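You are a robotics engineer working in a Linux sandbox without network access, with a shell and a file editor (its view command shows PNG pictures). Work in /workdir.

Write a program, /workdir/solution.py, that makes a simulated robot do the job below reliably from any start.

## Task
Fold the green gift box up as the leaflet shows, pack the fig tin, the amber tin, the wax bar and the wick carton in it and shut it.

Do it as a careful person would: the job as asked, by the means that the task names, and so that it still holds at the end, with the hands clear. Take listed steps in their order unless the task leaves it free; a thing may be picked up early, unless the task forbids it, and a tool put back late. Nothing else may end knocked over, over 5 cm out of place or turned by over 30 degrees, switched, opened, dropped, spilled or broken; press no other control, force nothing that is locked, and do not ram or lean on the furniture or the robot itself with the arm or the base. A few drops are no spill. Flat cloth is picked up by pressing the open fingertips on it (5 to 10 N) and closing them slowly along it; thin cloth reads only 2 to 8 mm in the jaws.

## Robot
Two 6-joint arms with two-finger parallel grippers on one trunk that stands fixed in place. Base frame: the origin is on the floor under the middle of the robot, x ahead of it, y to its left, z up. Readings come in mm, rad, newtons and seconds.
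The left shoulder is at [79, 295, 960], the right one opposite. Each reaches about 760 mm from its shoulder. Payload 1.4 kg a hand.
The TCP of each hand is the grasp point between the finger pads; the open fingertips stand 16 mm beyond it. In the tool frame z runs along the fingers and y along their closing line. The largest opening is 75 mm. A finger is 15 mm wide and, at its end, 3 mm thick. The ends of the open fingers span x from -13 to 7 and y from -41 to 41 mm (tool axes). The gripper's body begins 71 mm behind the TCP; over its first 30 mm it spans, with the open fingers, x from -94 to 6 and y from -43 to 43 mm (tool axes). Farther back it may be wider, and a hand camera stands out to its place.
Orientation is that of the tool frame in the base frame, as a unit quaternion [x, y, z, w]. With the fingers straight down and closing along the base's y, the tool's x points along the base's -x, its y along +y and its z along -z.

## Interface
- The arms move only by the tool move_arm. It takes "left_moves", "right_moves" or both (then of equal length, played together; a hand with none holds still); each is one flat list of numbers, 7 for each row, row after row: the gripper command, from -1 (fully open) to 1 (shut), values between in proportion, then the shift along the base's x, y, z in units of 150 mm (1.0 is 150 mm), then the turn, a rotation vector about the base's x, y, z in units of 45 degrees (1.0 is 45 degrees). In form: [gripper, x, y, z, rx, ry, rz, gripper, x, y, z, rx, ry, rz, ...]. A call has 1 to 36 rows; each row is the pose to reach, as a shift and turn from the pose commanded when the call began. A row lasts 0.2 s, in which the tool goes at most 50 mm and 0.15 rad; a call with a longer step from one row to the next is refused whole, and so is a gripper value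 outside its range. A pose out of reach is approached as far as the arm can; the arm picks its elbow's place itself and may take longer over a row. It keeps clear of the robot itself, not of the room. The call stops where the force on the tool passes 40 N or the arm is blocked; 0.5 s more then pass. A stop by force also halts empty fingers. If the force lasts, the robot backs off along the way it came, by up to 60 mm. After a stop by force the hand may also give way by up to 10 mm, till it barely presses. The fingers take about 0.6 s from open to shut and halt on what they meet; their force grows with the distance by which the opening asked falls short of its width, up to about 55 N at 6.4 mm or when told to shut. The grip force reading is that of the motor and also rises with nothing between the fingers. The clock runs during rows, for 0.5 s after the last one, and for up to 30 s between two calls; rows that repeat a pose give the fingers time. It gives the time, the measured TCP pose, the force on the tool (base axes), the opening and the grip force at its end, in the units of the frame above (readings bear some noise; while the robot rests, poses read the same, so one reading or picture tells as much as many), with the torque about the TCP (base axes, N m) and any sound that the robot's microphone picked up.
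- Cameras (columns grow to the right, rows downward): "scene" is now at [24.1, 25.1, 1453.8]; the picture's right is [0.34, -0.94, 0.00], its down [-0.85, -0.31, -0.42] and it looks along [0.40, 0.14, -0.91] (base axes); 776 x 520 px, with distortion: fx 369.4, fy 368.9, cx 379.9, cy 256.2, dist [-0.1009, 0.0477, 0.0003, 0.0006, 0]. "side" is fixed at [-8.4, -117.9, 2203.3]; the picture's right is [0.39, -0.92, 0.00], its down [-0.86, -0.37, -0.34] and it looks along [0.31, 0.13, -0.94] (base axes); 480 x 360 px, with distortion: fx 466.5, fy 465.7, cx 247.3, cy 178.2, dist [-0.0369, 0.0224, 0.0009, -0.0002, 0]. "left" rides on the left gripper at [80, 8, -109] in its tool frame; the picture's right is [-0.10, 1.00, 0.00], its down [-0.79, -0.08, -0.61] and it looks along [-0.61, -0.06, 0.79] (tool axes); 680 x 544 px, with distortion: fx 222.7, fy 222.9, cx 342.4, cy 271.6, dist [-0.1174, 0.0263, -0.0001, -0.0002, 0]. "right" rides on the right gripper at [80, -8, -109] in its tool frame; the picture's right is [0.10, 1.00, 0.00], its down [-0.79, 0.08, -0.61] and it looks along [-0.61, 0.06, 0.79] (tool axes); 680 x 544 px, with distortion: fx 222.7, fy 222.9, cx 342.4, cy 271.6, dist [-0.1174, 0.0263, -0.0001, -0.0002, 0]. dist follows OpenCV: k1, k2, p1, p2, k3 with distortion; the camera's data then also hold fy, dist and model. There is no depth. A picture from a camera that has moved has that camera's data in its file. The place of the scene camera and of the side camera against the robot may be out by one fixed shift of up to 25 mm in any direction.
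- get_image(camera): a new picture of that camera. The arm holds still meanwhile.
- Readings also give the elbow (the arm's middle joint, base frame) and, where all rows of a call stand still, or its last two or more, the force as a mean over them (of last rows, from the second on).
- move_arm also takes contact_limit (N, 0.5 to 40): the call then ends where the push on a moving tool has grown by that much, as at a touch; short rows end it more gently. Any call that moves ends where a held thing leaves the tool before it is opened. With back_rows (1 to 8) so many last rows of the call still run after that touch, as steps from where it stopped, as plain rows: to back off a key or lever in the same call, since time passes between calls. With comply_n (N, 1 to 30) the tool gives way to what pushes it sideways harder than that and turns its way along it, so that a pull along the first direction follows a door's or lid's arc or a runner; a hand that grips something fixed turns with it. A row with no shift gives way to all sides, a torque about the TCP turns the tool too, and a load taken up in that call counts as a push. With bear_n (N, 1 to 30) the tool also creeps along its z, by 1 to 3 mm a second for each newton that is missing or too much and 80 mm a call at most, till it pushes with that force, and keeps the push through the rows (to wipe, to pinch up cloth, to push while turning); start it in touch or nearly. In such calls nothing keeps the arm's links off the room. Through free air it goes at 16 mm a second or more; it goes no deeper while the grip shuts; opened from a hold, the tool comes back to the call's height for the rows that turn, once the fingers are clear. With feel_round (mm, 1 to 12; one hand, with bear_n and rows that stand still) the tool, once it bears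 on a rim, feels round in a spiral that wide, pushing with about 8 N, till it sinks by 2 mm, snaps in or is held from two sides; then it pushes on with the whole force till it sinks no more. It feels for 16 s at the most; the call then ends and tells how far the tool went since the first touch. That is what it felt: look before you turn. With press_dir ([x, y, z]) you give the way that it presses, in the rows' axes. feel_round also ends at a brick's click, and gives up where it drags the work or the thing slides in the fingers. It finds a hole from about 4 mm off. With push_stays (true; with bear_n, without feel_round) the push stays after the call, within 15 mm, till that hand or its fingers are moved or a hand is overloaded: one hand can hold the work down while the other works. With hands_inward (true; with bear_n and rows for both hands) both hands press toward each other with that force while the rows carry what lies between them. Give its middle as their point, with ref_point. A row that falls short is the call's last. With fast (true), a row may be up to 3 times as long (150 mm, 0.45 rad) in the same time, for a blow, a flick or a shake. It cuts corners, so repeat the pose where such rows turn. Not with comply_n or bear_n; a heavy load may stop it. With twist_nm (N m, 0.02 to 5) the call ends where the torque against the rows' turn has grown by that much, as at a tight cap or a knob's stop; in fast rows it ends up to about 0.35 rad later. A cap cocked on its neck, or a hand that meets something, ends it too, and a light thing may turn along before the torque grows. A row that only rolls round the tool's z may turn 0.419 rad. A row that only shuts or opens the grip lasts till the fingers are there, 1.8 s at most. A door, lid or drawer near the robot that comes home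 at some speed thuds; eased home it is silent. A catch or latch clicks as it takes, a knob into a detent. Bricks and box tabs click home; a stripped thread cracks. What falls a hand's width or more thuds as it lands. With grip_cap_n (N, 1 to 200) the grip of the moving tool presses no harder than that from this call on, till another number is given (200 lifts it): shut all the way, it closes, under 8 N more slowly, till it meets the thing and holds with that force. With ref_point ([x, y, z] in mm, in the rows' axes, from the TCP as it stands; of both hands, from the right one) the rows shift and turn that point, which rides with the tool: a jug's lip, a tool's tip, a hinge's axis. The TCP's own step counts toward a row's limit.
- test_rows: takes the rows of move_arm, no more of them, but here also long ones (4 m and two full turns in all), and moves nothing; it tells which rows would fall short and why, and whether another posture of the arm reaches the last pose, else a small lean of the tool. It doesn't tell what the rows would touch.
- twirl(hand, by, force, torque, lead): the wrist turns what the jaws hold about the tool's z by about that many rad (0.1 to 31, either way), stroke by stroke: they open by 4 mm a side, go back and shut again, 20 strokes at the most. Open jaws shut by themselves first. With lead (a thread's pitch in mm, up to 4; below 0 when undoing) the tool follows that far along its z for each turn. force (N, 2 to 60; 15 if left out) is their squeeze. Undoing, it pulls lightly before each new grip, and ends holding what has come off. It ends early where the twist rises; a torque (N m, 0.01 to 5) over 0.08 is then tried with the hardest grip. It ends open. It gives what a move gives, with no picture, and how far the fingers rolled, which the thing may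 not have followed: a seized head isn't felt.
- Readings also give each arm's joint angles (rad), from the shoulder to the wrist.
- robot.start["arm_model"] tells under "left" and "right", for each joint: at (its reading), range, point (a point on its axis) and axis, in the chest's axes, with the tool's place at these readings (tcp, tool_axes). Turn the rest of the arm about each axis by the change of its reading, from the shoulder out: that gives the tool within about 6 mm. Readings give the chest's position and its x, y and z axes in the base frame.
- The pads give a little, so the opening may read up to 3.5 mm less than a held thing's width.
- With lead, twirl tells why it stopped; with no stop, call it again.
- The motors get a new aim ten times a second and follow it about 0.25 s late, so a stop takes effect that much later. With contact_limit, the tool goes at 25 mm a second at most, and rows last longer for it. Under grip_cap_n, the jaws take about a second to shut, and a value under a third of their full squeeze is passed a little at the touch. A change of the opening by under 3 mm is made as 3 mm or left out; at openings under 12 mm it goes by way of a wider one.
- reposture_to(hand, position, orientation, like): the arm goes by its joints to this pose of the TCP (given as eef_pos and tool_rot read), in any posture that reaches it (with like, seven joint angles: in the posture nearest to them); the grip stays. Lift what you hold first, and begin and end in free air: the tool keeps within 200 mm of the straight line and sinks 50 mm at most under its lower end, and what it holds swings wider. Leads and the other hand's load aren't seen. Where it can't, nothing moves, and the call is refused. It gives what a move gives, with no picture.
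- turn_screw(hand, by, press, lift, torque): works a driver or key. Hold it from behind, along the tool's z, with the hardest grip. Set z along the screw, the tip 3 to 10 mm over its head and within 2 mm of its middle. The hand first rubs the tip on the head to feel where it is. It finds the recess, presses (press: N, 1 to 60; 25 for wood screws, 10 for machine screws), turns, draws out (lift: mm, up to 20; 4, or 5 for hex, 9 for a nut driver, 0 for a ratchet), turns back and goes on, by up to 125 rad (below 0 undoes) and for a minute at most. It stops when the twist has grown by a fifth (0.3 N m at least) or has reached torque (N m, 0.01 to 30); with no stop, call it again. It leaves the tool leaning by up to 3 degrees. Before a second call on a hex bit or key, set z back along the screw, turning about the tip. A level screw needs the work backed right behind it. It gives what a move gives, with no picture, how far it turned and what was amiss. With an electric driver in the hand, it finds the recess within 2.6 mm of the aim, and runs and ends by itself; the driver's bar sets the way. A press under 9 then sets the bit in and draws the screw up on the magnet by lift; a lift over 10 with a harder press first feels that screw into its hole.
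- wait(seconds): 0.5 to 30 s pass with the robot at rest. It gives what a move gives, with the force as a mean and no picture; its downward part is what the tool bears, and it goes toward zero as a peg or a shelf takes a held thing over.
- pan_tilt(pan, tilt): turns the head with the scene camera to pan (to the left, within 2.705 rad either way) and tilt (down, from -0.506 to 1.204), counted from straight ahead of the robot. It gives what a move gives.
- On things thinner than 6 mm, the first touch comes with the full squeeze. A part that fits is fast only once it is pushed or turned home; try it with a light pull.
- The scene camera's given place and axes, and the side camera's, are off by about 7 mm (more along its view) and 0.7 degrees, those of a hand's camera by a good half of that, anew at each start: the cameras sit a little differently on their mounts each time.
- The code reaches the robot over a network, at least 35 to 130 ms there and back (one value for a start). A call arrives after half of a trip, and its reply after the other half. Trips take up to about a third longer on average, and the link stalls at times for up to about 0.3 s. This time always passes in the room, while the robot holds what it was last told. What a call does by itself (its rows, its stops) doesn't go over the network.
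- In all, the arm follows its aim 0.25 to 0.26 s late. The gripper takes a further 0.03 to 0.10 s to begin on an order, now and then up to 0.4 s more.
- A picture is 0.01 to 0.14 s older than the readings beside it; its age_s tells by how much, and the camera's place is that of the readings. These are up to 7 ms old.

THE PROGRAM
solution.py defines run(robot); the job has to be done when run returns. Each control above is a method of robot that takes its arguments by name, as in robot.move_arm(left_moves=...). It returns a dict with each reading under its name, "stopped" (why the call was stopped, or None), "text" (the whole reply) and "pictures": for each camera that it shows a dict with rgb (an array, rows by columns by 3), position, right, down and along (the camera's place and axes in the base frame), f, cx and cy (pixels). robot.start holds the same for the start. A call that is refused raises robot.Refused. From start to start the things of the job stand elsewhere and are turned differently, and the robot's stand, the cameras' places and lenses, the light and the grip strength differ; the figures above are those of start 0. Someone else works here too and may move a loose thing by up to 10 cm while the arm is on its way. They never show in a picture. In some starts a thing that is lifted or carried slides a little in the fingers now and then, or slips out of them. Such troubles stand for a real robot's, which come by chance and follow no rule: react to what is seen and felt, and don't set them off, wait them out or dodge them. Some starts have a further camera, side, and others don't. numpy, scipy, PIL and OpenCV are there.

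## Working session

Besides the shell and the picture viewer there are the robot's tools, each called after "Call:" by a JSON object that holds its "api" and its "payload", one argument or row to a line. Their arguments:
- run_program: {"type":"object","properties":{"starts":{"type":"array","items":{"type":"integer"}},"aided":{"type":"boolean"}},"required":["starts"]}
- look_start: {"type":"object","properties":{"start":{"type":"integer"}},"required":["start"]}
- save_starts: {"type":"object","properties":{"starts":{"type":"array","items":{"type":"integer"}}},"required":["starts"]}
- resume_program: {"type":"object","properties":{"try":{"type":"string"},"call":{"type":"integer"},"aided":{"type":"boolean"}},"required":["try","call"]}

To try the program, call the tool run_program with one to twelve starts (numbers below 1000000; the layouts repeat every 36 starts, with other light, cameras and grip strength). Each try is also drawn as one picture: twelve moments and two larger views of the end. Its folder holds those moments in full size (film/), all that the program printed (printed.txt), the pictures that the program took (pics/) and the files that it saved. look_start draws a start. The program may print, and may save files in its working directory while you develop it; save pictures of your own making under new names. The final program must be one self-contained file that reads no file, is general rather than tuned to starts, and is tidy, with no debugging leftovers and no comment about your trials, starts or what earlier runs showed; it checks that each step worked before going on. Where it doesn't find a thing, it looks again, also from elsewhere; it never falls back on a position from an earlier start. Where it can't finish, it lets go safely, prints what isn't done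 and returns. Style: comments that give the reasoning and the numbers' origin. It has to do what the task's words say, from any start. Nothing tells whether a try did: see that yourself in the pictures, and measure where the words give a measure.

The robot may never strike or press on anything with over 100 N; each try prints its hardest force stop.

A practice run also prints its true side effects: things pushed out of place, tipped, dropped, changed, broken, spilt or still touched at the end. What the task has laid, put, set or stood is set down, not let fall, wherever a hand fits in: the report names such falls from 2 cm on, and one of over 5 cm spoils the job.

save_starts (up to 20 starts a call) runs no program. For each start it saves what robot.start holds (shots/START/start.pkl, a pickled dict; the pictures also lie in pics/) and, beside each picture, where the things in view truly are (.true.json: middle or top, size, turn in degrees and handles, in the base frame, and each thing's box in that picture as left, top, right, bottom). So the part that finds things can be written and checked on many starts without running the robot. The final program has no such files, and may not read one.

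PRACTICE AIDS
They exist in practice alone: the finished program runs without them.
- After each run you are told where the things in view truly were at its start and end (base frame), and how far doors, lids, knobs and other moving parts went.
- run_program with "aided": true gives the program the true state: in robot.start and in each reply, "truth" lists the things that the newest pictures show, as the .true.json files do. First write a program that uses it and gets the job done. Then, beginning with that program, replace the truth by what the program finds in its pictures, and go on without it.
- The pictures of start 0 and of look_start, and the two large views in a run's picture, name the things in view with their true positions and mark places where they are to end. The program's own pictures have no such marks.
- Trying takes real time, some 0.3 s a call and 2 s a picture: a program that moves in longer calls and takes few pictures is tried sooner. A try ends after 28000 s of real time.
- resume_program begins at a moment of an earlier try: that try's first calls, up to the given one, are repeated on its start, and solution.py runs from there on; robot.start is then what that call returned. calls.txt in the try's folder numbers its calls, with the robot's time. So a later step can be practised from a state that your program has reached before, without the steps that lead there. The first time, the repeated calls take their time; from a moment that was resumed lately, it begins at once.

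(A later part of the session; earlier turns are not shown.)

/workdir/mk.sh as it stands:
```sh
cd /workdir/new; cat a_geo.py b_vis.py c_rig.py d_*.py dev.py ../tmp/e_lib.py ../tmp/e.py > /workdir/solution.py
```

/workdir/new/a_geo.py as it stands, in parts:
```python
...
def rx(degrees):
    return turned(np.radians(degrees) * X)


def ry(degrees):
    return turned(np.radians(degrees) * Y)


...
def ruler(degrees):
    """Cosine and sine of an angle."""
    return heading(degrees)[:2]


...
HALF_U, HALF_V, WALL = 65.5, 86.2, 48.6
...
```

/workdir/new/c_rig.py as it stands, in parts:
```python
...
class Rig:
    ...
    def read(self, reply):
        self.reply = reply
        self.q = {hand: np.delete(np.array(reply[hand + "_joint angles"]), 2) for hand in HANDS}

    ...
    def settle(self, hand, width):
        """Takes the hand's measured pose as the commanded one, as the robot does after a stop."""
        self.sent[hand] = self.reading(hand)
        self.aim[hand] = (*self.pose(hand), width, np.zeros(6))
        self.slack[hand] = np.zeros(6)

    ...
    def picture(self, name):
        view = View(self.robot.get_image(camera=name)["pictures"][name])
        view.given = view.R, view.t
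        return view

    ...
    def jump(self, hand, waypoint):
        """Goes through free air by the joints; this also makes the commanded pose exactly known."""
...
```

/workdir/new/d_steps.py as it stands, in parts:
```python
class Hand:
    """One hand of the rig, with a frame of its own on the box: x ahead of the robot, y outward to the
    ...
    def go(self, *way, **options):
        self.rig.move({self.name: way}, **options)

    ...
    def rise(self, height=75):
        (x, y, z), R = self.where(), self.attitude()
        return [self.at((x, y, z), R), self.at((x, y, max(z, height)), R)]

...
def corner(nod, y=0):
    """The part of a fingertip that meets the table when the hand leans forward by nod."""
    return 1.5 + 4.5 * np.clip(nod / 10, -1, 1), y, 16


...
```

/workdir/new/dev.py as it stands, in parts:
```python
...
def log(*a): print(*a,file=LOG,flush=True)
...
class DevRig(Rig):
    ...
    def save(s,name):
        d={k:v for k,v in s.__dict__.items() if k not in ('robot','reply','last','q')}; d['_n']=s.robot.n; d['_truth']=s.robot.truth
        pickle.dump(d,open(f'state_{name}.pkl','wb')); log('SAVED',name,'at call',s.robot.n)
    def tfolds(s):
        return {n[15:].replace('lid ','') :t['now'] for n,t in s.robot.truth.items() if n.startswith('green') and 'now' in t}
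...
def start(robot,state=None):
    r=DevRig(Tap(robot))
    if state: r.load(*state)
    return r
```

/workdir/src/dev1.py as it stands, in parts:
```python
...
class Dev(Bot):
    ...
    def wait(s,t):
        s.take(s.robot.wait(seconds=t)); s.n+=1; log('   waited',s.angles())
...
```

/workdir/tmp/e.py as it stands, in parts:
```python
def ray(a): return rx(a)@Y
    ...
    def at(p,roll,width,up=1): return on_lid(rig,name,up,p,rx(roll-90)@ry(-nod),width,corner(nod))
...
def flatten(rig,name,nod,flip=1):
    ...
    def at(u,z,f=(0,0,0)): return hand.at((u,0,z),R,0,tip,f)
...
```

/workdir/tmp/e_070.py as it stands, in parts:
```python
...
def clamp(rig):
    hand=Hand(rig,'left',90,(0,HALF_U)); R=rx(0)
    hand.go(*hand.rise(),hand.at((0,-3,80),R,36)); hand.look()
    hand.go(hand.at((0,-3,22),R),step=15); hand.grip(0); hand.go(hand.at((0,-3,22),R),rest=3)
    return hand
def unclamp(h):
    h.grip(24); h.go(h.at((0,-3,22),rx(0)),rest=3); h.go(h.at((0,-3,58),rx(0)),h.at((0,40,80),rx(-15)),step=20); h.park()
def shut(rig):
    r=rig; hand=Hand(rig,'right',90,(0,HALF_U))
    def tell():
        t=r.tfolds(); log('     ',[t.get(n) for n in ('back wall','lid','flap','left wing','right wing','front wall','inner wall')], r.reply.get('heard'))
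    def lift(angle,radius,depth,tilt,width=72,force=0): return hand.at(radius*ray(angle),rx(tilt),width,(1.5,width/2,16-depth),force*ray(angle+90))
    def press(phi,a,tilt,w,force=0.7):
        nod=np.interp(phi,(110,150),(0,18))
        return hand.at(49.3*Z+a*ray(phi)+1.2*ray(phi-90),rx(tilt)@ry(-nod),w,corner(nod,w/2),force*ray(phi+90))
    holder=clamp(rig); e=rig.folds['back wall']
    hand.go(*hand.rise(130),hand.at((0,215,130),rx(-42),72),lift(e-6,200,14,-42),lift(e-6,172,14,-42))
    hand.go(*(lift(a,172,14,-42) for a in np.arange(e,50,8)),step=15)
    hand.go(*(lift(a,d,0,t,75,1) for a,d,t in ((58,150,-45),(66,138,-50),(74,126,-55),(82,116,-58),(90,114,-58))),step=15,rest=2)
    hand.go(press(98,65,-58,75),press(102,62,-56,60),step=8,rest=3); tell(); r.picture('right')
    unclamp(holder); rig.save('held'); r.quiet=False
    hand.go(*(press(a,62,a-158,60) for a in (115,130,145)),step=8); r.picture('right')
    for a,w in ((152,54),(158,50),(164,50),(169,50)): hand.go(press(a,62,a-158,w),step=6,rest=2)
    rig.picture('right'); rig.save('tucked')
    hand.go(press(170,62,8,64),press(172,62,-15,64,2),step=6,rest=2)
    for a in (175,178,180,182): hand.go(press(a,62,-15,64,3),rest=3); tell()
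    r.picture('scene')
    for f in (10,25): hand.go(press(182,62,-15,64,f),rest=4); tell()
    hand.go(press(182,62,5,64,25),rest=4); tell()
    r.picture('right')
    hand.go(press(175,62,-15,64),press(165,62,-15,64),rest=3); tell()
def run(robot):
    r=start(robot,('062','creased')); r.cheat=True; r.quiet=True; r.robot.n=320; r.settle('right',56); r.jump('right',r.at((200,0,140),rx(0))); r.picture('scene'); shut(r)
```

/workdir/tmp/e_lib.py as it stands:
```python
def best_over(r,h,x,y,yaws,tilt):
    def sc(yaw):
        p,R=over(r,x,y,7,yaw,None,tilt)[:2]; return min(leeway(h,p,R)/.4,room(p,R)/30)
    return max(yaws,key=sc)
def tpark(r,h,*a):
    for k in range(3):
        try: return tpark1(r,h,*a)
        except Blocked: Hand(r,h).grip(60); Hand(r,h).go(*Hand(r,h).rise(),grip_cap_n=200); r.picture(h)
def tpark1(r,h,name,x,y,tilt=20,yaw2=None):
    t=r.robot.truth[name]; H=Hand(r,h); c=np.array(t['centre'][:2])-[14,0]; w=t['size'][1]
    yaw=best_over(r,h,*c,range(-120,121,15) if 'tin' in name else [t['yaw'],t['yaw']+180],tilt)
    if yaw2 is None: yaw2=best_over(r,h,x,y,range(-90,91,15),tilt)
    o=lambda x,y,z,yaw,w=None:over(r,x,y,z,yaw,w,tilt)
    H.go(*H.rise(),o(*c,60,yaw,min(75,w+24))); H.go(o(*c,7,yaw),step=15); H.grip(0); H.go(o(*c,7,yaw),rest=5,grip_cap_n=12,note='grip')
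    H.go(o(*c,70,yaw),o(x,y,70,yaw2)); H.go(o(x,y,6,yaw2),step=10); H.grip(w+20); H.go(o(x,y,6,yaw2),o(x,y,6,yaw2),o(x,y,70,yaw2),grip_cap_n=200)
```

```bash
cd /workdir; python3 - <<'E'
s=open('/workdir/tmp/e_070.py').read()
s=s[:s.rindex('def shut')]
s+='''
def shut(rig):
    r=rig; hand=Hand(rig,'right',90,(0,HALF_U))
    def tell(n=''):
        r.picture('scene'); t=r.tfolds(); log('     ',n,r.reply['t'],[t.get(n) for n in ('back wall','lid','flap','left wing','right wing')], r.reply.get('heard'))
    def lift(angle,radius,depth,width=55,force=0): return hand.at(radius*ray(angle),rx(-42),width,(1.5,width/2,16-depth),force*ray(angle+90))
    def press(phi,a,tilt,w,back=0,force=0):
        nod=np.interp(phi,(110,150),(0,18))
        return hand.at(49.3*Z+back*Y+a*ray(phi)+1.2*ray(phi-90),rx(tilt)@ry(-nod),w,corner(nod,w/2),force*ray(phi+90))
    holder=clamp(rig); e=rig.folds['back wall']
    hand.go(*hand.rise(130),hand.at((0,215,130),rx(-42),55),lift(e-6,200,14),lift(e-6,172,14))
    hand.go(*(lift(a,172,14) for a in np.arange(e,50,8)),step=15)
    hand.go(*(lift(a,150,0,55,1) for a in (58,66,74,82,90)),step=15,rest=2)
    hand.go(press(98,101,-42,50),press(101,97,-42,26),press(103,95,-42,26),step=8,rest=3); tell()
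    unclamp(holder); rig.save('held'); r.quiet=False
    hand.go(press(115,95,-30,26),press(132,95,-15,26),press(146,97,0,26),step=8)
    for a,b in ((152,4),(157,10),(162,16),(167,22),(171,24)): hand.go(press(a,99,min(a-146,18),26,b),step=6,rest=1); r.picture('scene')
    rig.picture('right'); rig.save('tucked'); tell()
    hand.go(press(173,101,0,26,22),press(175,103,-20,26,20),step=6,rest=2); tell()
    for a in (178,180,182): hand.go(press(a,105,-20,26,20,1),rest=3); tell()
    for f in (8,20): hand.go(press(182,105,-20,26,20,f),rest=4); tell(f)
    hand.go(press(178,105,-20,26,20),press(171,105,-20,26,20),rest=3); tell('up')
    hand.go(press(182,105,-20,26,20,2),rest=3); tell('down')
    for k in range(4): r.read(r.robot.wait(seconds=30))
    tell('held')
    hand.go(press(178,105,-20,26,20),press(171,105,-20,26,20),rest=3); tell('up')
    hand.go(*hand.rise(170),step=15); tell('off')
def run(robot):
    r=start(robot,('062','creased')); r.cheat=True; r.quiet=True; r.settle('right',56); r.jump('right',r.at((200,0,140),rx(0))); r.picture('scene'); shut(r)
'''
open('/workdir/tmp/e.py','w').write(s)
E
sh mk.sh; tail -3 runs/062*/calls.txt | cut -c1-100; sed -n '331,335p' runs/062*/calls.txt | cut -c1-100
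```

```text
361 682.6 s move_arm
362 685.3 s move_arm
363 685.4 s get_image
331 634.5 s move_arm
332 639.3 s move_arm
333 639.4 s get_image
334 641.4 s move_arm
335 641.5 s get_image
```

Call:
{"api": "resume_program", "payload": {
  "try": "062_start13",
  "call": 333,
  "aided": true
}}

```text
start 13: the program ran to its end; ended at 815 s after 52 calls; force stops 0; side effects: none; picture: runs/073_start13/film.png
truly, at the start (base frame, mm): green gift box middle [398.0, -27.0, 741.0], turned -88.0 degrees; fig tin middle [269.0, -210.0, 749.0], turned -6.0 degrees; green gift box inside top [400.0, -27.0, 742.0], turned -88.0 degrees; amber tin middle [400.0, -235.0, 749.0], turned 120.0 degrees; wax bar middle [327.0, 194.0, 749.0], turned -88.0 degrees; wick carton middle [246.0, 240.0, 749.0], turned -96.0 degrees; green gift box right side middle [403.0, -138.0, 741.0], turned to -0.0 degrees (shut 90.0, open 0.0); green gift box right front ear middle [311.0, -141.0, 741.0], turned to -0.0 degrees (shut 90.0, open 0.0); green gift box left side middle [394.0, 83.0, 741.0], turned to -0.0 degrees (shut 90.0, open 0.0); green gift box left front ear middle [302.0, 80.0, 741.0], turned to -0.0 degrees (shut 90.0, open 0.0); green gift box right back ear middle [492.0, -134.0, 741.0], turned to 0.0 degrees (shut 90.0, open 0.0); green gift box front wall middle [308.0, -31.0, 741.0], turned to -0.0 degrees (shut 90.0, open 0.0); green gift box left back ear middle [483.0, 87.0, 741.0], turned to 0.0 degrees (shut 90.0, open 0.0); green gift box wall top middle [281.0, -32.0, 741.0], turned to -0.0 degrees (shut 90.0, open 0.0); green gift box inner wall middle [254.0, -33.0, 741.0], turned to -0.0 degrees (shut 90.0, open 0.0); green gift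 box back wall middle [488.0, -24.0, 741.0], turned to -0.0 degrees (shut 90.0, open 0.0)
truly, at the end (base frame, mm): green gift box middle [383.0, 5.0, 741.0], turned -179.0 degrees; fig tin middle [578.0, -306.0, 749.0], turned -156.0 degrees; green gift box inside top [383.0, 3.0, 742.0], turned -179.0 degrees; amber tin middle [639.0, -252.0, 749.0], turned 136.0 degrees; wax bar middle [344.0, 374.0, 749.0], turned 90.0 degrees; wick carton middle [284.0, 451.0, 749.0], turned -106.0 degrees; green gift box lid flap middle [384.0, -39.0, 889.0], turned to 97.0 degrees (shut 90.0, open 0.0); green gift box wall top middle [382.0, 68.0, 790.0], turned to 88.8 degrees (shut 90.0, open 0.0); green gift box lid middle [385.0, -74.0, 838.0], turned to 55.3 degrees (shut 90.0, open 0.0); green gift box right lid wing middle [304.0, -57.0, 836.0], turned to 96.7 degrees (shut 90.0, open 0.0); green gift box left lid wing middle [465.0, -55.0, 836.0], turned to 95.2 degrees (shut 90.0, open 0.0); green gift box inner wall middle [382.0, 65.0, 766.0], turned to 90.3 degrees (shut 90.0, open 0.0); green gift box front wall middle [382.0, 71.0, 766.0], turned to 89.4 degrees (shut 90.0, open 0.0); green gift box right side middle [298.0, 3.0, 766.0], turned to 91.1 degrees (shut 90.0, open 0.0); green gift box left side middle [470.0, 6.0, 766.0], turned to 89.6 degrees (shut 90.0, open 0.0); green gift box right back ear middle [325.0, -59.0, 765.0], turned to 89.6 degrees (shut 90.0, open 0.0)
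truly, parts that move: green gift box right side turns from 90 (shut) to 0 (open) degrees: -0 at the start, -0 to 91.5 on the way, 91.1 at the end; green gift box right front ear turns from 90 (shut) to 0 (open) degrees: -0 at the start, -0 to -0 on the way, -0 at the end; green gift box left side turns from 90 (shut) to 0 (open) degrees: -0 at the start, -0 to 89.7 on the way, 89.6 at the end; green gift box left front ear turns from 90 (shut) to 0 (open) degrees: -0 at the start, -0 to -0 on the way, -0 at the end; green gift box right back ear turns from 90 (shut) to 0 (open) degrees: 0 at the start, 0 to 90.1 on the way, 89.6 at the end; green gift box front wall turns from 90 (shut) to 0 (open) degrees: -0 at the start, -0 to 90 on the way, 89.4 at the end; green gift box left back ear turns from 90 (shut) to 0 (open) degrees: 0 at the start, 0 to 90 on the way, 90 at the end; green gift box wall top turns from 90 (shut) to 0 (open) degrees: -0 at the start, -0 to 90 on the way, 88.8 at the end
```

```bash
cd /workdir; ./L 0 150
```

```text
   look 337 left  218/283 moved [1.4 1.3 -0.1] box [372 24] -88.4 off [-11.3 1.2 -1.0] 0.6 
       659.6 [90.5, 10.1, 111.1, 95.3, 96.8] None
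SAVED held at call 347
348  r [-27 4 106] is [-29 3 110] F [-1 1 1] w25.8 g1  bw=90 f=114 l=54 BOX[383 26 741 -89 0]
349  r [-30 4 97] is [-35 2 102] F [5 -4 0] w25.8 g1  l=60
351  r [-28 4 88] is [-35 3 94] F [9 -5 -0] w25.8 g0  l=64 BOX[385 21 741 -89 0]
353  r [-25 4 79] is [-29 4 84] F [6 -4 0] w25.8 g1  f=112 l=70 BOX[386 13 741 -89 0]
355  r [-21 4 70] is [-27 4 75] F [6 -4 1] w25.8 g1  bw=89 l=77 BOX[386 9 741 -89 0]
357  r [-21 4 63] is [-25 5 65] F [-6 4 1] w25.8 g1  f=110 l=83 BOX[385 6 741 -89 0]
SAVED tucked at call 359
       674.2 [88.2, 83.6, 109.9, 95.3, 96.7] None
361  r [-29 4 65] is [-26 4 63] F [-4 3 -0] w25.6 g0  bw=90 f=97 l=88 BOX[384 4 741 -89 0]
       676.6 [90.5, 88.0, 97.0, 95.3, 96.7] None
363  r [-31 4 60] is [-29 2 58] F [1 -1 2] w25.6 g0  l=91
       678.1 [90.5, 90.6, 96.9, 95.3, 96.7] None
365  r [-31 4 56] is [-29 2 54] F [1 0 3] w25.6 g0  l=93
       679.5 [90.5, 92.7, 96.9, 95.3, 96.7] None
367  r [-31 4 53] is [-29 2 54] F [0 1 6] w25.6 g0  
       681.0 [90.5, 92.7, 97.0, 95.3, 96.7] None
369  r [-31 4 53] is [-26 3 52] F [-0 0 11] w25.5 g0  
      8 682.6 [90.5, 92.7, 97.2, 95.3, 96.7] None
371  r [-31 4 53] is [-25 0 48] F [-0 -1 22] w25.3 g0  
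      20 684.5 [90.6, 92.7, 97.7, 95.3, 96.7] None
373  r [-30 4 73] is [-28 4 71] F [-0 1 -2] w25.8 g0  bw=88 l=86
      up 686.7 [88.3, 85.9, 97.0, 95.3, 96.7] None
375  r [-31 4 53] is [-29 4 55] F [0 1 3] w25.6 g0  l=94
      down 688.1 [88.4, 94.3, 96.9, 95.3, 96.7] None
      held 810.4 [89.4, 94.0, 100.3, 95.2, 96.7] None
382  r [-30 4 73] is [-28 4 73] F [-1 1 -2] w25.8 g1  l=86
      up 812.1 [87.0, 86.2, 97.0, 95.2, 96.7] None
384  r [-28 4 170] is [-24 3 166] F [0 0 -2] w25.6 g0  l=55
      off 814.5 [87.0, 55.3, 97.0, 95.2, 96.7] None
```

```bash
cd /workdir; sed -i '/for k in range(4): r.read/,/tell(.held.)/d' tmp/e.py; sh mk.sh; tail -9 tmp/e.py | cut -c1-100
```

```text
    hand.go(press(173,101,0,26,22),press(175,103,-20,26,20),step=6,rest=2); tell()
    for a in (178,180,182): hand.go(press(a,105,-20,26,20,1),rest=3); tell()
    for f in (8,20): hand.go(press(182,105,-20,26,20,f),rest=4); tell(f)
    hand.go(press(178,105,-20,26,20),press(171,105,-20,26,20),rest=3); tell('up')
    hand.go(press(182,105,-20,26,20,2),rest=3); tell('down')
    hand.go(press(178,105,-20,26,20),press(171,105,-20,26,20),rest=3); tell('up')
    hand.go(*hand.rise(170),step=15); tell('off')
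def run(robot):
    r=start(robot,('062','creased')); r.cheat=True; r.quiet=True; r.settle('right',56); r.jump('righ
```

Call:
{"api": "resume_program", "payload": {
  "try": "062_start13",
  "call": 320,
  "aided": true
}}

```text
start 13: the program ran to its end; ended at 669 s after 47 calls; force stops 0; side effects: none; picture: runs/074_start13/film.png
truly, at the start (base frame, mm): green gift box middle [398.0, -27.0, 741.0], turned -88.0 degrees; fig tin middle [269.0, -210.0, 749.0], turned -6.0 degrees; green gift box inside top [400.0, -27.0, 742.0], turned -88.0 degrees; amber tin middle [400.0, -235.0, 749.0], turned 120.0 degrees; wax bar middle [327.0, 194.0, 749.0], turned -88.0 degrees; wick carton middle [246.0, 240.0, 749.0], turned -96.0 degrees; green gift box right side middle [403.0, -138.0, 741.0], turned to -0.0 degrees (shut 90.0, open 0.0); green gift box right front ear middle [311.0, -141.0, 741.0], turned to -0.0 degrees (shut 90.0, open 0.0); green gift box left side middle [394.0, 83.0, 741.0], turned to -0.0 degrees (shut 90.0, open 0.0); green gift box left front ear middle [302.0, 80.0, 741.0], turned to -0.0 degrees (shut 90.0, open 0.0); green gift box right back ear middle [492.0, -134.0, 741.0], turned to 0.0 degrees (shut 90.0, open 0.0); green gift box front wall middle [308.0, -31.0, 741.0], turned to -0.0 degrees (shut 90.0, open 0.0); green gift box left back ear middle [483.0, 87.0, 741.0], turned to 0.0 degrees (shut 90.0, open 0.0); green gift box wall top middle [281.0, -32.0, 741.0], turned to -0.0 degrees (shut 90.0, open 0.0); green gift box inner wall middle [254.0, -33.0, 741.0], turned to -0.0 degrees (shut 90.0, open 0.0); green gift box back wall middle [488.0, -24.0, 741.0], turned to -0.0 degrees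 (shut 90.0, open 0.0)
truly, at the end (base frame, mm): green gift box middle [387.0, 2.0, 741.0], turned -179.0 degrees; fig tin middle [578.0, -306.0, 749.0], turned -156.0 degrees; green gift box inside top [387.0, 1.0, 742.0], turned -179.0 degrees; amber tin middle [639.0, -252.0, 749.0], turned 136.0 degrees; wax bar middle [344.0, 374.0, 749.0], turned 90.0 degrees; wick carton middle [284.0, 451.0, 749.0], turned -106.0 degrees; green gift box lid flap middle [387.0, -41.0, 893.0], turned to 86.0 degrees (shut 90.0, open 0.0); green gift box wall top middle [386.0, 65.0, 790.0], turned to 89.1 degrees (shut 90.0, open 0.0); green gift box lid middle [387.0, -78.0, 838.0], turned to 55.1 degrees (shut 90.0, open 0.0); green gift box right lid wing middle [307.0, -60.0, 836.0], turned to 96.7 degrees (shut 90.0, open 0.0); green gift box inner wall middle [386.0, 62.0, 766.0], turned to 90.1 degrees (shut 90.0, open 0.0); green gift box front wall middle [386.0, 68.0, 766.0], turned to 89.4 degrees (shut 90.0, open 0.0); green gift box left lid wing middle [468.0, -58.0, 836.0], turned to 95.2 degrees (shut 90.0, open 0.0); green gift box right side middle [301.0, 1.0, 766.0], turned to 91.3 degrees (shut 90.0, open 0.0); green gift box left side middle [473.0, 3.0, 766.0], turned to 89.5 degrees (shut 90.0, open 0.0); green gift box right back ear middle [328.0, -62.0, 765.0], turned to 89.5 degrees (shut 90.0, open 0.0)
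truly, parts that move: green gift box right side turns from 90 (shut) to 0 (open) degrees: -0 at the start, -0 to 91.5 on the way, 91.3 at the end; green gift box right front ear turns from 90 (shut) to 0 (open) degrees: -0 at the start, -0 to 89.6 on the way, 89.6 at the end; green gift box left side turns from 90 (shut) to 0 (open) degrees: -0 at the start, -0 to 89.5 on the way, 89.5 at the end; green gift box left front ear turns from 90 (shut) to 0 (open) degrees: -0 at the start, -0 to -0 on the way, -0 at the end; green gift box right back ear turns from 90 (shut) to 0 (open) degrees: 0 at the start, 0 to 90.2 on the way, 89.5 at the end; green gift box front wall turns from 90 (shut) to 0 (open) degrees: -0 at the start, -0 to 90 on the way, 89.4 at the end; green gift box left back ear turns from 90 (shut) to 0 (open) degrees: 0 at the start, 0 to 90 on the way, 90 at the end; green gift box wall top turns from 90 (shut) to 0 (open) degrees: -0 at the start, -0 to 90 on the way, 89.1 at the end
```

```bash
cd /workdir; ./L 0 150
```

```text
   look 337 left  170/248 moved [1.7 0.8 -0.0] box [372 24] -88.4 off [-11.2 0.2 -1.1] 0.6 
       636.9 [20.7, 10.2, 102.2, 95.3, 96.8] None
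SAVED held at call 347
348  r [-27 4 106] is [-31 2 111] F [3 -4 1] w26.2 g1  bw=90 f=106 l=55 BOX[383 25 741 -89 0]
349  r [-30 4 97] is [-35 3 102] F [4 -3 1] w26.2 g1  l=60 BOX[384 23 741 -89 0]
351  r [-28 4 88] is [-33 3 93] F [5 -4 0] w26.2 g1  f=104 l=66 BOX[386 18 741 -89 0]
353  r [-25 4 79] is [-29 5 83] F [4 -3 0] w26.2 g1  f=102 l=71 BOX[387 9 741 -89 0]
355  r [-21 4 70] is [-25 5 74] F [6 -4 0] w26.2 g1  f=98 l=76 BOX[387 3 741 -89 0]
357  r [-21 4 63] is [-25 5 66] F [-1 1 1] w26.0 g0  f=96 l=81
SAVED tucked at call 359
       651.3 [90.5, 81.4, 96.2, 95.3, 96.7] None
361  r [-29 4 65] is [-26 5 63] F [-3 3 -0] w26.0 g0  f=92 l=88 BOX[387 1 741 -89 0]
       653.6 [90.5, 88.2, 91.9, 95.3, 96.7] None
363  r [-31 4 60] is [-28 4 57] F [1 -0 3] w26.0 g0  f=89 l=91
       655.1 [90.5, 91.1, 89.2, 95.3, 96.7] None
365  r [-31 4 56] is [-29 4 55] F [3 -1 3] w26.0 g0  f=88 l=92
       656.5 [90.5, 92.5, 87.8, 95.3, 96.7] None
367  r [-31 4 53] is [-29 3 54] F [2 -1 5] w26.0 g0  
       658.0 [90.5, 92.5, 87.8, 95.3, 96.7] None
369  r [-31 4 53] is [-27 4 53] F [-0 0 12] w25.8 g0  
      8 659.6 [90.5, 92.5, 87.8, 95.3, 96.7] None
371  r [-31 4 53] is [-25 3 49] F [2 -3 22] w25.6 g0  
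      20 661.4 [90.5, 92.5, 87.8, 95.3, 96.7] None
373  r [-30 4 73] is [-29 5 71] F [0 0 -2] w26.0 g0  f=91 l=88
      up 663.6 [90.5, 87.6, 90.9, 95.3, 96.7] None
375  r [-31 4 53] is [-31 5 55] F [0 0 3] w26.0 g0  f=87 l=94
      down 665.1 [90.5, 94.2, 87.0, 95.2, 96.7] None
377  r [-30 4 73] is [-28 4 70] F [0 -0 -2] w26.0 g0  f=91 l=88
      up 666.7 [90.5, 88.0, 90.6, 95.2, 96.7] None
379  r [-28 4 170] is [-26 6 167] F [0 -0 -1] w26.0 g0  f=86 l=55
      off 669.1 [90.5, 55.1, 86.0, 95.2, 96.7] None
```

```bash
cd /workdir; sed -n '/^def run/,$p' runs/060*/solution.py | cut -c1-200; sed -n '/^def run/,$p' runs/061*/solution.py | cut -c1-200; cut -c1-140 runs/061*/log.txt | grep -v "^[0-9]* *r .*g[0-9]*  *$" | head -40
```

```text
def run(robot):
    r=start(robot,('052','back')); r.cheat=True; r.quiet=True; r.folds.update({'back wall':32,'lid':0})
    h=Hand(r,'left',90,(0,HALF_U)); R=Hand(r,'right',90,(0,HALF_U))
    for name,yaw,*how in (('left wing',-122,44),('right wing',-48,-25),('flap',-88,20,108,.4)):
        R.go((np.array([400,-240,930.]),rx(15)@ry(-15)@DOWN,None,np.zeros(6)))
        slide(r,h,370,25,yaw); r.look('scene',{'back wall':4,'lid':3})
        bend(r,name,*how)
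    r.save('bent'); r.quiet=False
    for name,*how in (('left wing',0),('right wing',-20,-1),('flap',15)):
        flatten(r,name,*how); r.save(short(name))
        if r.tfolds().get(name,90)<80: break
    r.picture('scene'); log(r.tfolds())
def run(robot):
    r=start(robot,('060','bent')); r.cheat=True; r.quiet=False
    h=Hand(r,'left',90,(0,HALF_U)); R=Hand(r,'right',90,(0,HALF_U))
    h.grip(36); h.go(h.at((0,-3,22),rx(0)),h.at((0,-3,22),rx(0)),h.at((0,-3,80),rx(0))); h.park()
    for name,*how in (('left wing',0),('right wing',-20,-1),('flap',15)):
        flatten(r,name,*how); r.save(short(name))
        if r.tfolds().get(name,90)<80: break
    r.picture('scene'); log(r.tfolds())
264  l [-62 -0 80] is [-64 -2 79] F [0 -1 -2] w36.1 g0  bw=26 f=55 lw=59 rw=58 BOX[384 24 741 -89 0]
265  l [-200 -6 116] is [-202 -8 112] F [0 3 -1] w36.1 g0  bw=24
   look 267 right  155/362 moved [-2.4 0.2 -0.9] box [372 24] -88.3 off [-12.3 0.5 -1.1] 0.7 bw=26~1(24) l=-2~1(-0) lw=59~1(59)
268  r [192 74 6] is [194 72 2] F [-2 4 -1] w74.5 g0  bw=22 BOX[384 19 766 -89 22]
270  r [192 68 6] is [193 65 4] F [-1 3 14] w64.0 g0  lw=74
271  r [192 63 12] is [193 59 11] F [-1 1 17] w57.8 g0  lw=92
272  r [192 57 14] is [194 53 14] F [-1 -1 15] w50.2 g0  lw=107
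273  r [192 51 11] is [194 49 11] F [-2 -2 18] w35.5 g0  lw=126
274  r [192 47 7] is [194 48 6] F [-1 -5 18] w23.8 g0  lw=147
275  r [192 46 2] is [194 50 0] F [-0 -5 16] w20.3 g0  lw=170
276  r [192 46 -0] is [193 50 1] F [-0 -3 17] w20.7 g0  lw=172
278  r [175 64 96] is [173 63 93] F [1 -2 -1] w54.9 g0  lw=95 BOX[384 24 741 -89 0]
   look 279 right  146/377 moved [0.1 -0.0 -0.3] box [372 25] -88.3 off [-12.2 0.5 -1.1] 0.7 bw=23~1(22) l=-2~1(-0) lw=95~1(95)
SAVED lw at call 279
   look 281 right  253/350 moved [0.4 0.2 -0.2] box [372 24] -88.3 off [-12.1 0.4 -1.1] 0.7 bw=21~1(22) l=1~1(-0) rw=59~1(58)
282  r [188 -74 7] is [188 -75 6] F [-1 -1 3] w74.9 g0  BOX[384 19 764 -89 20]
284  r [188 -67 7] is [188 -72 6] F [1 -5 19] w64.0 g0  rw=73
285  r [188 -63 13] is [189 -66 12] F [-1 -2 16] w57.4 g0  rw=91
286  r [188 -56 16] is [189 -60 15] F [0 -2 14] w49.8 g0  rw=105
287  r [188 -50 12] is [189 -58 12] F [0 -4 14] w35.1 g0  rw=122
288  r [188 -46 8] is [188 -59 9] F [0 2 12] w26.0 g0  rw=134
289  r [188 -45 3] is [188 -60 6] F [1 3 17] w20.1 g8  rw=153
290  r [188 -46 1] is [188 -61 8] F [3 0 28] w21.7 g16  rw=150
292  r [173 -64 94] is [173 -66 91] F [0 0 -2] w57.6 g0  rw=87 BOX[384 24 741 -89 0]
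   look 293 right  232/376 moved [0.2 0.1 0.2] box [372 24] -88.3 off [-12.2 0.5 -1.1] 0.7 bw=21~1(21) l=-0~1(-0) rw=85~1(87)
SAVED rw at call 293
   look 295 right  261/319 moved [-2.0 1.2 0.8] box [372 24] -88.4 off [-11.8 0.0 -1.1] 0.6 bw=21~1(21) l=-0~2(-0) f=55~1(55)
296  r [229 -6 8] is [229 -8 6] F [-0 1 1] w72.4 g0  BOX[384 20 763 -89 20]
297  r [229 -6 3] is [231 -9 1] F [0 -1 18] w74.9 g0  BOX[384 19 765 -89 21]
298  r [223 -6 7] is [223 -9 5] F [2 -2 17] w63.8 g0  f=69
299  r [218 -6 13] is [218 -9 12] F [0 -2 17] w57.2 g0  f=89
300  r [212 -6 15] is [212 -9 16] F [1 -2 17] w49.6 g0  f=104
301  r [205 -6 12] is [209 -9 13] F [1 -1 16] w35.5 g0  f=120
302  r [202 -6 8] is [210 -9 9] F [-3 2 12] w24.1 g0  f=136
303  r [201 -6 3] is [213 -9 6] F [-2 0 18] w21.1 g16  f=152
304  r [201 -6 1] is [215 -9 9] F [-0 -2 26] w21.1 g16  f=141
306  r [204 -6 99] is [203 -8 96] F [1 -0 -2] w55.3 g0  f=86 BOX[384 24 741 -89 0]
   look 307 right  236/334 moved [0.5 0.5 0.3] box [372 24] -88.4 off [-11.8 -0.0 -1.1] 0.6 bw=21~1(21) l=-0~2(-0) f=86~1(86)
SAVED f at call 307
{'right side': 91.5, 'right front ear': 89.6, 'left side': 89.3, 'left front ear': 89.6, 'right back ear': 90.2, 'front wall': 89.4, 'left b
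```

```bash
cd /workdir; cp tmp/e.py tmp/e_074.py; python3 - <<'E'
s=open('/workdir/tmp/e_070.py').read()
s=s[:s.rindex('def shut')]
s+='''
def shut(rig):
    r=rig; hand=Hand(rig,'right',90,(0,HALF_U))
    def tell(n=''):
        r.picture('scene'); t=r.tfolds(); log('     ',n,r.reply['t'],[t.get(n) for n in ('back wall','lid','flap','left wing','right wing')], r.reply.get('heard'))
    def lift(angle,radius,depth,width=55,force=0): return hand.at(radius*ray(angle),rx(-42),width,(1.5,width/2,16-depth),force*ray(angle+90))
    def press(phi,a,tilt,w,back=0,force=0,radial=0):
        nod=np.interp(phi,(110,150),(0,18))
        return hand.at(49.3*Z+back*Y+a*ray(phi)+0.8*ray(phi-90),rx(tilt)@ry(-nod),w,corner(nod,w/2),force*ray(phi+90)-radial*ray(phi))
    def pinch(phi,f,back=0,radial=2,d1=26,d2=24):
        c,s=ruler(f); x,y=d1+d2*c,d2*s
        return press(phi,124-d1,phi-180+np.degrees(np.arctan2(y,x)),np.hypot(x,y),back,0,radial)
    holder=clamp(rig); e=rig.folds['back wall']
    hand.go(*hand.rise(130),hand.at((0,215,130),rx(-42),55),lift(e-6,200,14),lift(e-6,172,14))
    hand.go(*(lift(a,172,14) for a in np.arange(e,50,8)),step=15)
    hand.go(*(lift(a,150,0,55,1) for a in (58,66,74,82,90)),step=15,rest=2); r.quiet=False
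    hand.go(press(100,98,-55,50),pinch(108,50,radial=0),step=8,rest=2); tell()
    for f,k in ((55,4),(70,6),(85,6),(100,5)): hand.go(pinch(108,f,radial=k),step=8,rest=2); tell(f)
    hand.go(pinch(108,100)); r.picture('right')
    unclamp(holder); rig.save('held'); tell()
    hand.go(*(pinch(a,100) for a in (120,132,146)),step=8); tell()
    for a,b in ((152,2),(157,5),(162,8),(167,10)): hand.go(pinch(a,100,b),step=6,rest=1); tell(a)
    rig.picture('right'); rig.save('tucked')
    hand.go(press(168,98,20,42,10),press(170,98,0,42,10),press(173,98,-20,42,10),step=6,rest=2); tell()
    for a in (177,180,182): hand.go(press(a,100,-20,42,10,2),rest=3); tell()
    hand.go(press(182,100,-20,42,10,8),rest=4); tell()
    hand.go(press(178,100,-20,42,10),press(171,100,-20,42,10),rest=3); tell('up')
    hand.go(*hand.rise(170),step=15); tell('off')
    for k in range(3): r.read(r.robot.wait(seconds=30)); tell('later')
def run(robot):
    r=start(robot,('061','rw')); r.cheat=True; r.quiet=True
    flatten(r,'right wing',-20,-1); r.save('wings'); shut(r)
'''
open('/workdir/tmp/e.py','w').write(s)
E
sh mk.sh
```

```text
(no output)
```

Call:
{"api": "resume_program", "payload": {
  "try": "061_start13",
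  "call": 293,
  "aided": true
}}

```text
start 13: the program crashed; ended at 618 s after 34 calls; force stops 0; side effects: gift front is still touched; gift lid is still touched; gift flap is still touched; picture: runs/075_start13/film.png
truly, at the start (base frame, mm): green gift box middle [398.0, -27.0, 741.0], turned -88.0 degrees; fig tin middle [269.0, -210.0, 749.0], turned -6.0 degrees; green gift box inside top [400.0, -27.0, 742.0], turned -88.0 degrees; amber tin middle [400.0, -235.0, 749.0], turned 120.0 degrees; wax bar middle [327.0, 194.0, 749.0], turned -88.0 degrees; wick carton middle [246.0, 240.0, 749.0], turned -96.0 degrees; green gift box right side middle [403.0, -138.0, 741.0], turned to -0.0 degrees (shut 90.0, open 0.0); green gift box right front ear middle [311.0, -141.0, 741.0], turned to -0.0 degrees (shut 90.0, open 0.0); green gift box left side middle [394.0, 83.0, 741.0], turned to -0.0 degrees (shut 90.0, open 0.0); green gift box left front ear middle [302.0, 80.0, 741.0], turned to -0.0 degrees (shut 90.0, open 0.0); green gift box right back ear middle [492.0, -134.0, 741.0], turned to 0.0 degrees (shut 90.0, open 0.0); green gift box front wall middle [308.0, -31.0, 741.0], turned to -0.0 degrees (shut 90.0, open 0.0); green gift box left back ear middle [483.0, 87.0, 741.0], turned to 0.0 degrees (shut 90.0, open 0.0); green gift box wall top middle [281.0, -32.0, 741.0], turned to -0.0 degrees (shut 90.0, open 0.0); green gift box inner wall middle [254.0, -33.0, 741.0], turned to -0.0 degrees (shut 90.0, open 0.0); green gift box back wall middle [488.0, -24.0, 741.0], turned to -0.0 degrees (shut 90.0, open 0.0)
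truly, at the end (base frame, mm): green gift box middle [381.0, 36.0, 742.0], turned -179.0 degrees; fig tin middle [578.0, -306.0, 749.0], turned -156.0 degrees; green gift box inside top [382.0, 35.0, 743.0], turned -179.0 degrees; amber tin middle [639.0, -252.0, 749.0], turned 136.0 degrees; wax bar middle [344.0, 374.0, 749.0], turned 90.0 degrees; wick carton middle [284.0, 451.0, 749.0], turned -106.0 degrees; green gift box inner wall middle [380.0, 96.0, 766.0], turned to 90.3 degrees (shut 90.0, open 0.0); green gift box wall top middle [380.0, 99.0, 790.0], turned to 88.8 degrees (shut 90.0, open 0.0); green gift box front wall middle [380.0, 102.0, 766.0], turned to 89.4 degrees (shut 90.0, open 0.0); green gift box lid middle [383.0, -26.0, 851.0], turned to 11.4 degrees (shut 90.0, open 0.0); green gift box lid flap middle [383.0, -19.0, 932.0], turned to -11.6 degrees (shut 90.0, open 0.0); green gift box right lid wing middle [302.0, -9.0, 852.0], turned to 96.7 degrees (shut 90.0, open 0.0); green gift box left lid wing middle [463.0, -5.0, 852.0], turned to 95.3 degrees (shut 90.0, open 0.0); green gift box right side middle [296.0, 34.0, 766.0], turned to 91.2 degrees (shut 90.0, open 0.0); green gift box left side middle [468.0, 38.0, 766.0], turned to 89.2 degrees (shut 90.0, open 0.0); green gift box back wall middle [383.0, -31.0, 766.0], turned to 85.4 degrees (shut 90.0, open 0.0)
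truly, parts that move: green gift box right side turns from 90 (shut) to 0 (open) degrees: -0 at the start, -0 to 91.5 on the way, 91.2 at the end; green gift box right front ear turns from 90 (shut) to 0 (open) degrees: -0 at the start, -0 to -0 on the way, -0 at the end; green gift box left side turns from 90 (shut) to 0 (open) degrees: -0 at the start, -0 to 89.3 on the way, 89.2 at the end; green gift box left front ear turns from 90 (shut) to 0 (open) degrees: -0 at the start, -0 to -0 on the way, -0 at the end; green gift box right back ear turns from 90 (shut) to 0 (open) degrees: 0 at the start, 0 to 90.5 on the way, 90.2 at the end; green gift box front wall turns from 90 (shut) to 0 (open) degrees: -0 at the start, -0 to 90.3 on the way, 89.4 at the end; green gift box left back ear turns from 90 (shut) to 0 (open) degrees: 0 at the start, 0 to 90.3 on the way, 90 at the end; green gift box wall top turns from 90 (shut) to 0 (open) degrees: -0 at the start, -0 to 90.5 on the way, 88.8 at the end
Traceback (most recent call last):
  File "solution.py", line 993, in run
    flatten(r,'right wing',-20,-1); r.save('wings'); shut(r)
                                                     ~~~~^^^
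  File "solution.py", line 981, in shut
    unclamp(holder); rig.save('held'); tell()
    ~~~~~~~^^^^^^^^
  File "solution.py", line 961, in unclamp
    h.grip(24); h.go(h.at((0,-3,22),rx(0)),rest=3); h.go(h.at((0,-3,58),rx(0)),h.at((0,40,80),rx(-15)),step=20); h.park()
                                                    ~~~~^^^^^^^^^^^^^^^^^^^^^^^^^^^^^^^^^^^^^^^^^^^^^^^^^^^^^^^
  File "solution.py", line 689, in go
    self.rig.move({self.name: way}, **options)
    ~~~~~~~~~~~~~^^^^^^^^^^^^^^^^^^^^^^^^^^^^^
  File "solution.py", line 898, in move
    try: Rig.move(s,ways,**kw)
         ~~~~~~~~^^^^^^^^^^^^^
  File "solution.py", line 656, in move
    raise Blocked(stop)
<run_path>.Blocked: the left arm falls short
```

```bash
cd /workdir; ./L 0 150
```

```text
   look 295 right  243/345 moved [0.1 -0.1 0.0] box [372 24] -88.3 off [-12.2 0.5 -1.1] 0.7 bw=20~1(21) l=1~1(-0) rw=87~1(87)
   look 306 right  227/370 moved [0.1 0.0 0.1] box [372 25] -88.3 off [-11.2 0.5 -1.2] 0.7 bw=21~1(21) l=-0~1(-0) rw=96~1(97)
SAVED wings at call 306
   look 308 left  171/238 moved [1.3 1.2 0.1] box [371 25] -88.3 off [-11.6 1.1 -1.1] 0.7 
314  r [21 0 160] is [18 -1 171] F [1 -3 3] w46.0 g2  bw=90 f=-13 l=18 rw=97
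       608.0 [90.5, 17.6, -13.2, 95.3, 96.7] None
316  r [20 0 159] is [16 -1 169] F [1 -4 6] w43.5 g2  l=20
      55 609.3 [90.1, 19.5, -14.2, 95.3, 96.7] None
318  r [20 0 156] is [28 -2 141] F [2 -4 3] w40.7 g1  f=-37 l=15
      70 610.7 [90.5, 14.8, -36.8, 95.3, 96.7] None
320  r [20 0 152] is [35 -5 129] F [3 -3 1] w35.1 g1  f=-31 l=12
      85 612.6 [90.2, 11.7, -31.2, 95.3, 96.7] None
322  r [21 -0 149] is [36 -5 130] F [4 -5 0] w32.1 g0  f=-20
      100 614.0 [89.6, 12.0, -19.5, 95.3, 96.7] None
324  r [21 -0 149] is [33 -4 134] F [1 1 -2] w32.3 g1  
326  l [-62 -0 22] is [-63 -0 20] F [0 -0 1] w24.1 g0  bw=87 f=-13 BOX[383 32 742 -90 0]
327  l [-105 -0 80] is [-67 -6 24] F [1 3 -3] w24.1 g1 ['left SHORT: row 1 (row 1: the arm would meet the other arm; short by 14.0 mm and 0.017 rad)']
```

```bash
cd /workdir; python3 - <<'E'
s=open('/workdir/tmp/e.py').read()
a=s.index("    holder=clamp(rig); e=rig.folds['back wall']"); b=s.index("    hand.go(*(pinch(a,100) for a in (120,132,146))")
s=s[:a]+'''    holder=clamp(rig); e=rig.folds['back wall']
    hand.go(*hand.rise(130),hand.at((0,215,130),rx(-42),0),lift(e-6,200,14,0),lift(e-6,172,14,0))
    hand.go(*(lift(a,172,14,0) for a in np.arange(e,50,8)),step=15)
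    hand.go(*(lift(a,150,0,0,1) for a in (58,66,74,82,90)),step=15,rest=2); r.quiet=False
    hand.go(press(100,98,-58,0),press(100,98,-58,46),step=8,rest=2); tell()
    for f,k in ((55,2),(65,4),(75,5)): hand.go(pinch(100,f,radial=k),step=8,rest=2); tell(f)
    unclamp(holder); rig.save('held'); tell()
    for a,f,k in ((105,88,5),(110,100,4)): hand.go(pinch(a,f,radial=k),step=8,rest=2); tell(f)
    r.picture('right')
'''+s[b:]
s=s[:s.index('def run')]+'''def run(robot):
    r=start(robot,('075','wings')); r.cheat=True; r.quiet=True; shut(r)
'''
open('/workdir/tmp/e.py','w').write(s)
E
sh mk.sh
```

```text
(no output)
```

Call:
{"api": "resume_program", "payload": {
  "try": "075_start13",
  "call": 306,
  "aided": true
}}

```text
start 13: the program crashed; ended at 624 s after 26 calls; force stops 0; side effects: gift flap is still touched; picture: runs/076_start13/film.png
truly, at the start (base frame, mm): green gift box middle [398.0, -27.0, 741.0], turned -88.0 degrees; fig tin middle [269.0, -210.0, 749.0], turned -6.0 degrees; green gift box inside top [400.0, -27.0, 742.0], turned -88.0 degrees; amber tin middle [400.0, -235.0, 749.0], turned 120.0 degrees; wax bar middle [327.0, 194.0, 749.0], turned -88.0 degrees; wick carton middle [246.0, 240.0, 749.0], turned -96.0 degrees; green gift box right side middle [403.0, -138.0, 741.0], turned to -0.0 degrees (shut 90.0, open 0.0); green gift box right front ear middle [311.0, -141.0, 741.0], turned to -0.0 degrees (shut 90.0, open 0.0); green gift box left side middle [394.0, 83.0, 741.0], turned to -0.0 degrees (shut 90.0, open 0.0); green gift box left front ear middle [302.0, 80.0, 741.0], turned to -0.0 degrees (shut 90.0, open 0.0); green gift box right back ear middle [492.0, -134.0, 741.0], turned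 to 0.0 degrees (shut 90.0, open 0.0); green gift box front wall middle [308.0, -31.0, 741.0], turned to -0.0 degrees (shut 90.0, open 0.0); green gift box left back ear middle [483.0, 87.0, 741.0], turned to 0.0 degrees (shut 90.0, open 0.0); green gift box wall top middle [281.0, -32.0, 741.0], turned to -0.0 degrees (shut 90.0, open 0.0); green gift box inner wall middle [254.0, -33.0, 741.0], turned to -0.0 degrees (shut 90.0, open 0.0); green gift box back wall middle [488.0, -24.0, 741.0], turned to -0.0 degrees (shut 90.0, open 0.0)
truly, at the end (base frame, mm): green gift box middle [385.0, 9.0, 741.0], turned 180.0 degrees; fig tin middle [578.0, -306.0, 749.0], turned -156.0 degrees; green gift box inside top [385.0, 7.0, 742.0], turned 180.0 degrees; amber tin middle [639.0, -252.0, 749.0], turned 136.0 degrees; wax bar middle [344.0, 374.0, 749.0], turned 90.0 degrees; wick carton middle [284.0, 451.0, 749.0], turned -106.0 degrees; green gift box lid flap middle [385.0, 69.0, 828.0], turned to 69.8 degrees (shut 90.0, open 0.0); green gift box wall top middle [385.0, 72.0, 790.0], turned to 88.8 degrees (shut 90.0, open 0.0); green gift box lid middle [385.0, -1.0, 816.0], turned to 64.1 degrees (shut 90.0, open 0.0); green gift box inner wall middle [385.0, 68.0, 766.0], turned to 90.3 degrees (shut 90.0, open 0.0); green gift box front wall middle [385.0, 74.0, 766.0], turned to 89.4 degrees (shut 90.0, open 0.0); green gift box right lid wing middle [305.0, 10.0, 801.0], turned to 96.7 degrees (shut 90.0, open 0.0); green gift box left lid wing middle [465.0, 9.0, 801.0], turned to 95.3 degrees (shut 90.0, open 0.0); green gift box right side middle [299.0, 9.0, 766.0], turned to 91.5 degrees (shut 90.0, open 0.0); green gift box left side middle [471.0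, 9.0, 766.0], turned to 89.2 degrees (shut 90.0, open 0.0); green gift box back wall middle [385.0, -57.0, 766.0], turned to 90.5 degrees (shut 90.0, open 0.0)
truly, parts that move: green gift box right side turns from 90 (shut) to 0 (open) degrees: -0 at the start, -0 to 91.5 on the way, 91.5 at the end; green gift box right front ear turns from 90 (shut) to 0 (open) degrees: -0 at the start, -0 to -0 on the way, -0 at the end; green gift box left side turns from 90 (shut) to 0 (open) degrees: -0 at the start, -0 to 89.2 on the way, 89.2 at the end; green gift box left front ear turns from 90 (shut) to 0 (open) degrees: -0 at the start, -0 to -0 on the way, -0 at the end; green gift box right back ear turns from 90 (shut) to 0 (open) degrees: 0 at the start, 0 to 90.2 on the way, 90.2 at the end; green gift box front wall turns from 90 (shut) to 0 (open) degrees: -0 at the start, -0 to 90.1 on the way, 89.4 at the end; green gift box left back ear turns from 90 (shut) to 0 (open) degrees: 0 at the start, 0 to 90 on the way, 90 at the end; green gift box wall top turns from 90 (shut) to 0 (open) degrees: -0 at the start, -0 to 89.8 on the way, 88.8 at the end
Traceback (most recent call last):
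  File "solution.py", line 993, in run
    r=start(robot,('075','wings')); r.cheat=True; r.quiet=True; shut(r)
                                                                ~~~~^^^
  File "solution.py", line 984, in shut
    for a,b in ((152,2),(157,5),(162,8),(167,10)): hand.go(pinch(a,100,b),step=6,rest=1); tell(a)
                                                   ~~~~~~~^^^^^^^^^^^^^^^^^^^^^^^^^^^^^^
  File "solution.py", line 689, in go
    self.rig.move({self.name: way}, **options)
    ~~~~~~~~~~~~~^^^^^^^^^^^^^^^^^^^^^^^^^^^^^
  File "solution.py", line 898, in move
    try: Rig.move(s,ways,**kw)
         ~~~~~~~~^^^^^^^^^^^^^
  File "solution.py", line 627, in move
    commands = {hand: self.commands(hand, r) for hand, r in aims.items()}
                      ~~~~~~~~~~~~~^^^^^^^^^
  File "solution.py", line 618, in commands
    q = joints(*row)
  File "solution.py", line 612, in joints
    raise Blocked(f"the {hand} arm is too short")
<run_path>.Blocked: the right arm is too short
```

```bash
cd /workdir; ./L 0 150
```

```text
   look 308 left  207/281 moved [1.0 0.6 -0.2] box [372 25] -88.4 off [-11.4 0.9 -1.1] 0.6 
314  r [37 0 165] is [39 -1 161] F [1 -0 -2] w46.2 g0  bw=90 l=10 rw=97
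       608.0 [90.5, 9.8, 54.7, 95.3, 96.7] None
316  r [36 -0 164] is [38 -2 157] F [1 -3 1] w43.1 g1  f=64 iw=91
      55 609.7 [90.5, 10.8, 64.5, 95.3, 96.7] None
318  r [35 -0 162] is [38 -2 155] F [1 -4 2] w43.1 g0  f=74
      65 610.9 [90.5, 11.2, 74.0, 95.3, 96.7] None
320  r [35 -0 160] is [37 -1 153] F [1 -4 3] w39.3 g1  f=86 l=12
      75 612.2 [90.4, 11.9, 85.7, 95.3, 96.7] None
322  l [-63 -0 22] is [-63 0 20] F [0 0 2] w24.1 g0  
323  l [-105 -0 80] is [-106 1 77] F [2 5 -0] w24.1 g0  
324  l [-200 -7 116] is [-200 -7 113] F [-0 -2 -2] w24.1 g0  
SAVED held at call 324
       617.3 [90.5, 11.9, 86.1, 95.3, 96.7] None
326  r [26 -0 154] is [26 -1 149] F [1 -3 3] w36.7 g1  f=93 l=18
      88 618.7 [90.5, 18.0, 93.4, 95.3, 96.7] None
328  r [18 0 148] is [15 -0 146] F [1 -2 3] w33.8 g1  f=96 l=24
      100 620.2 [90.5, 24.4, 96.1, 95.3, 96.7] None
331  r [-31 4 102] is [-28 3 99] F [-2 1 2] w33.6 g0  f=70 l=64 BOX[385 9 741 -90 0]
       623.5 [90.5, 64.1, 69.8, 95.3, 96.7] None
LIMIT right -9.0
332  r [-34 4 92] is [-28 3 99] F [-2 1 2] w33.6 g0  
```

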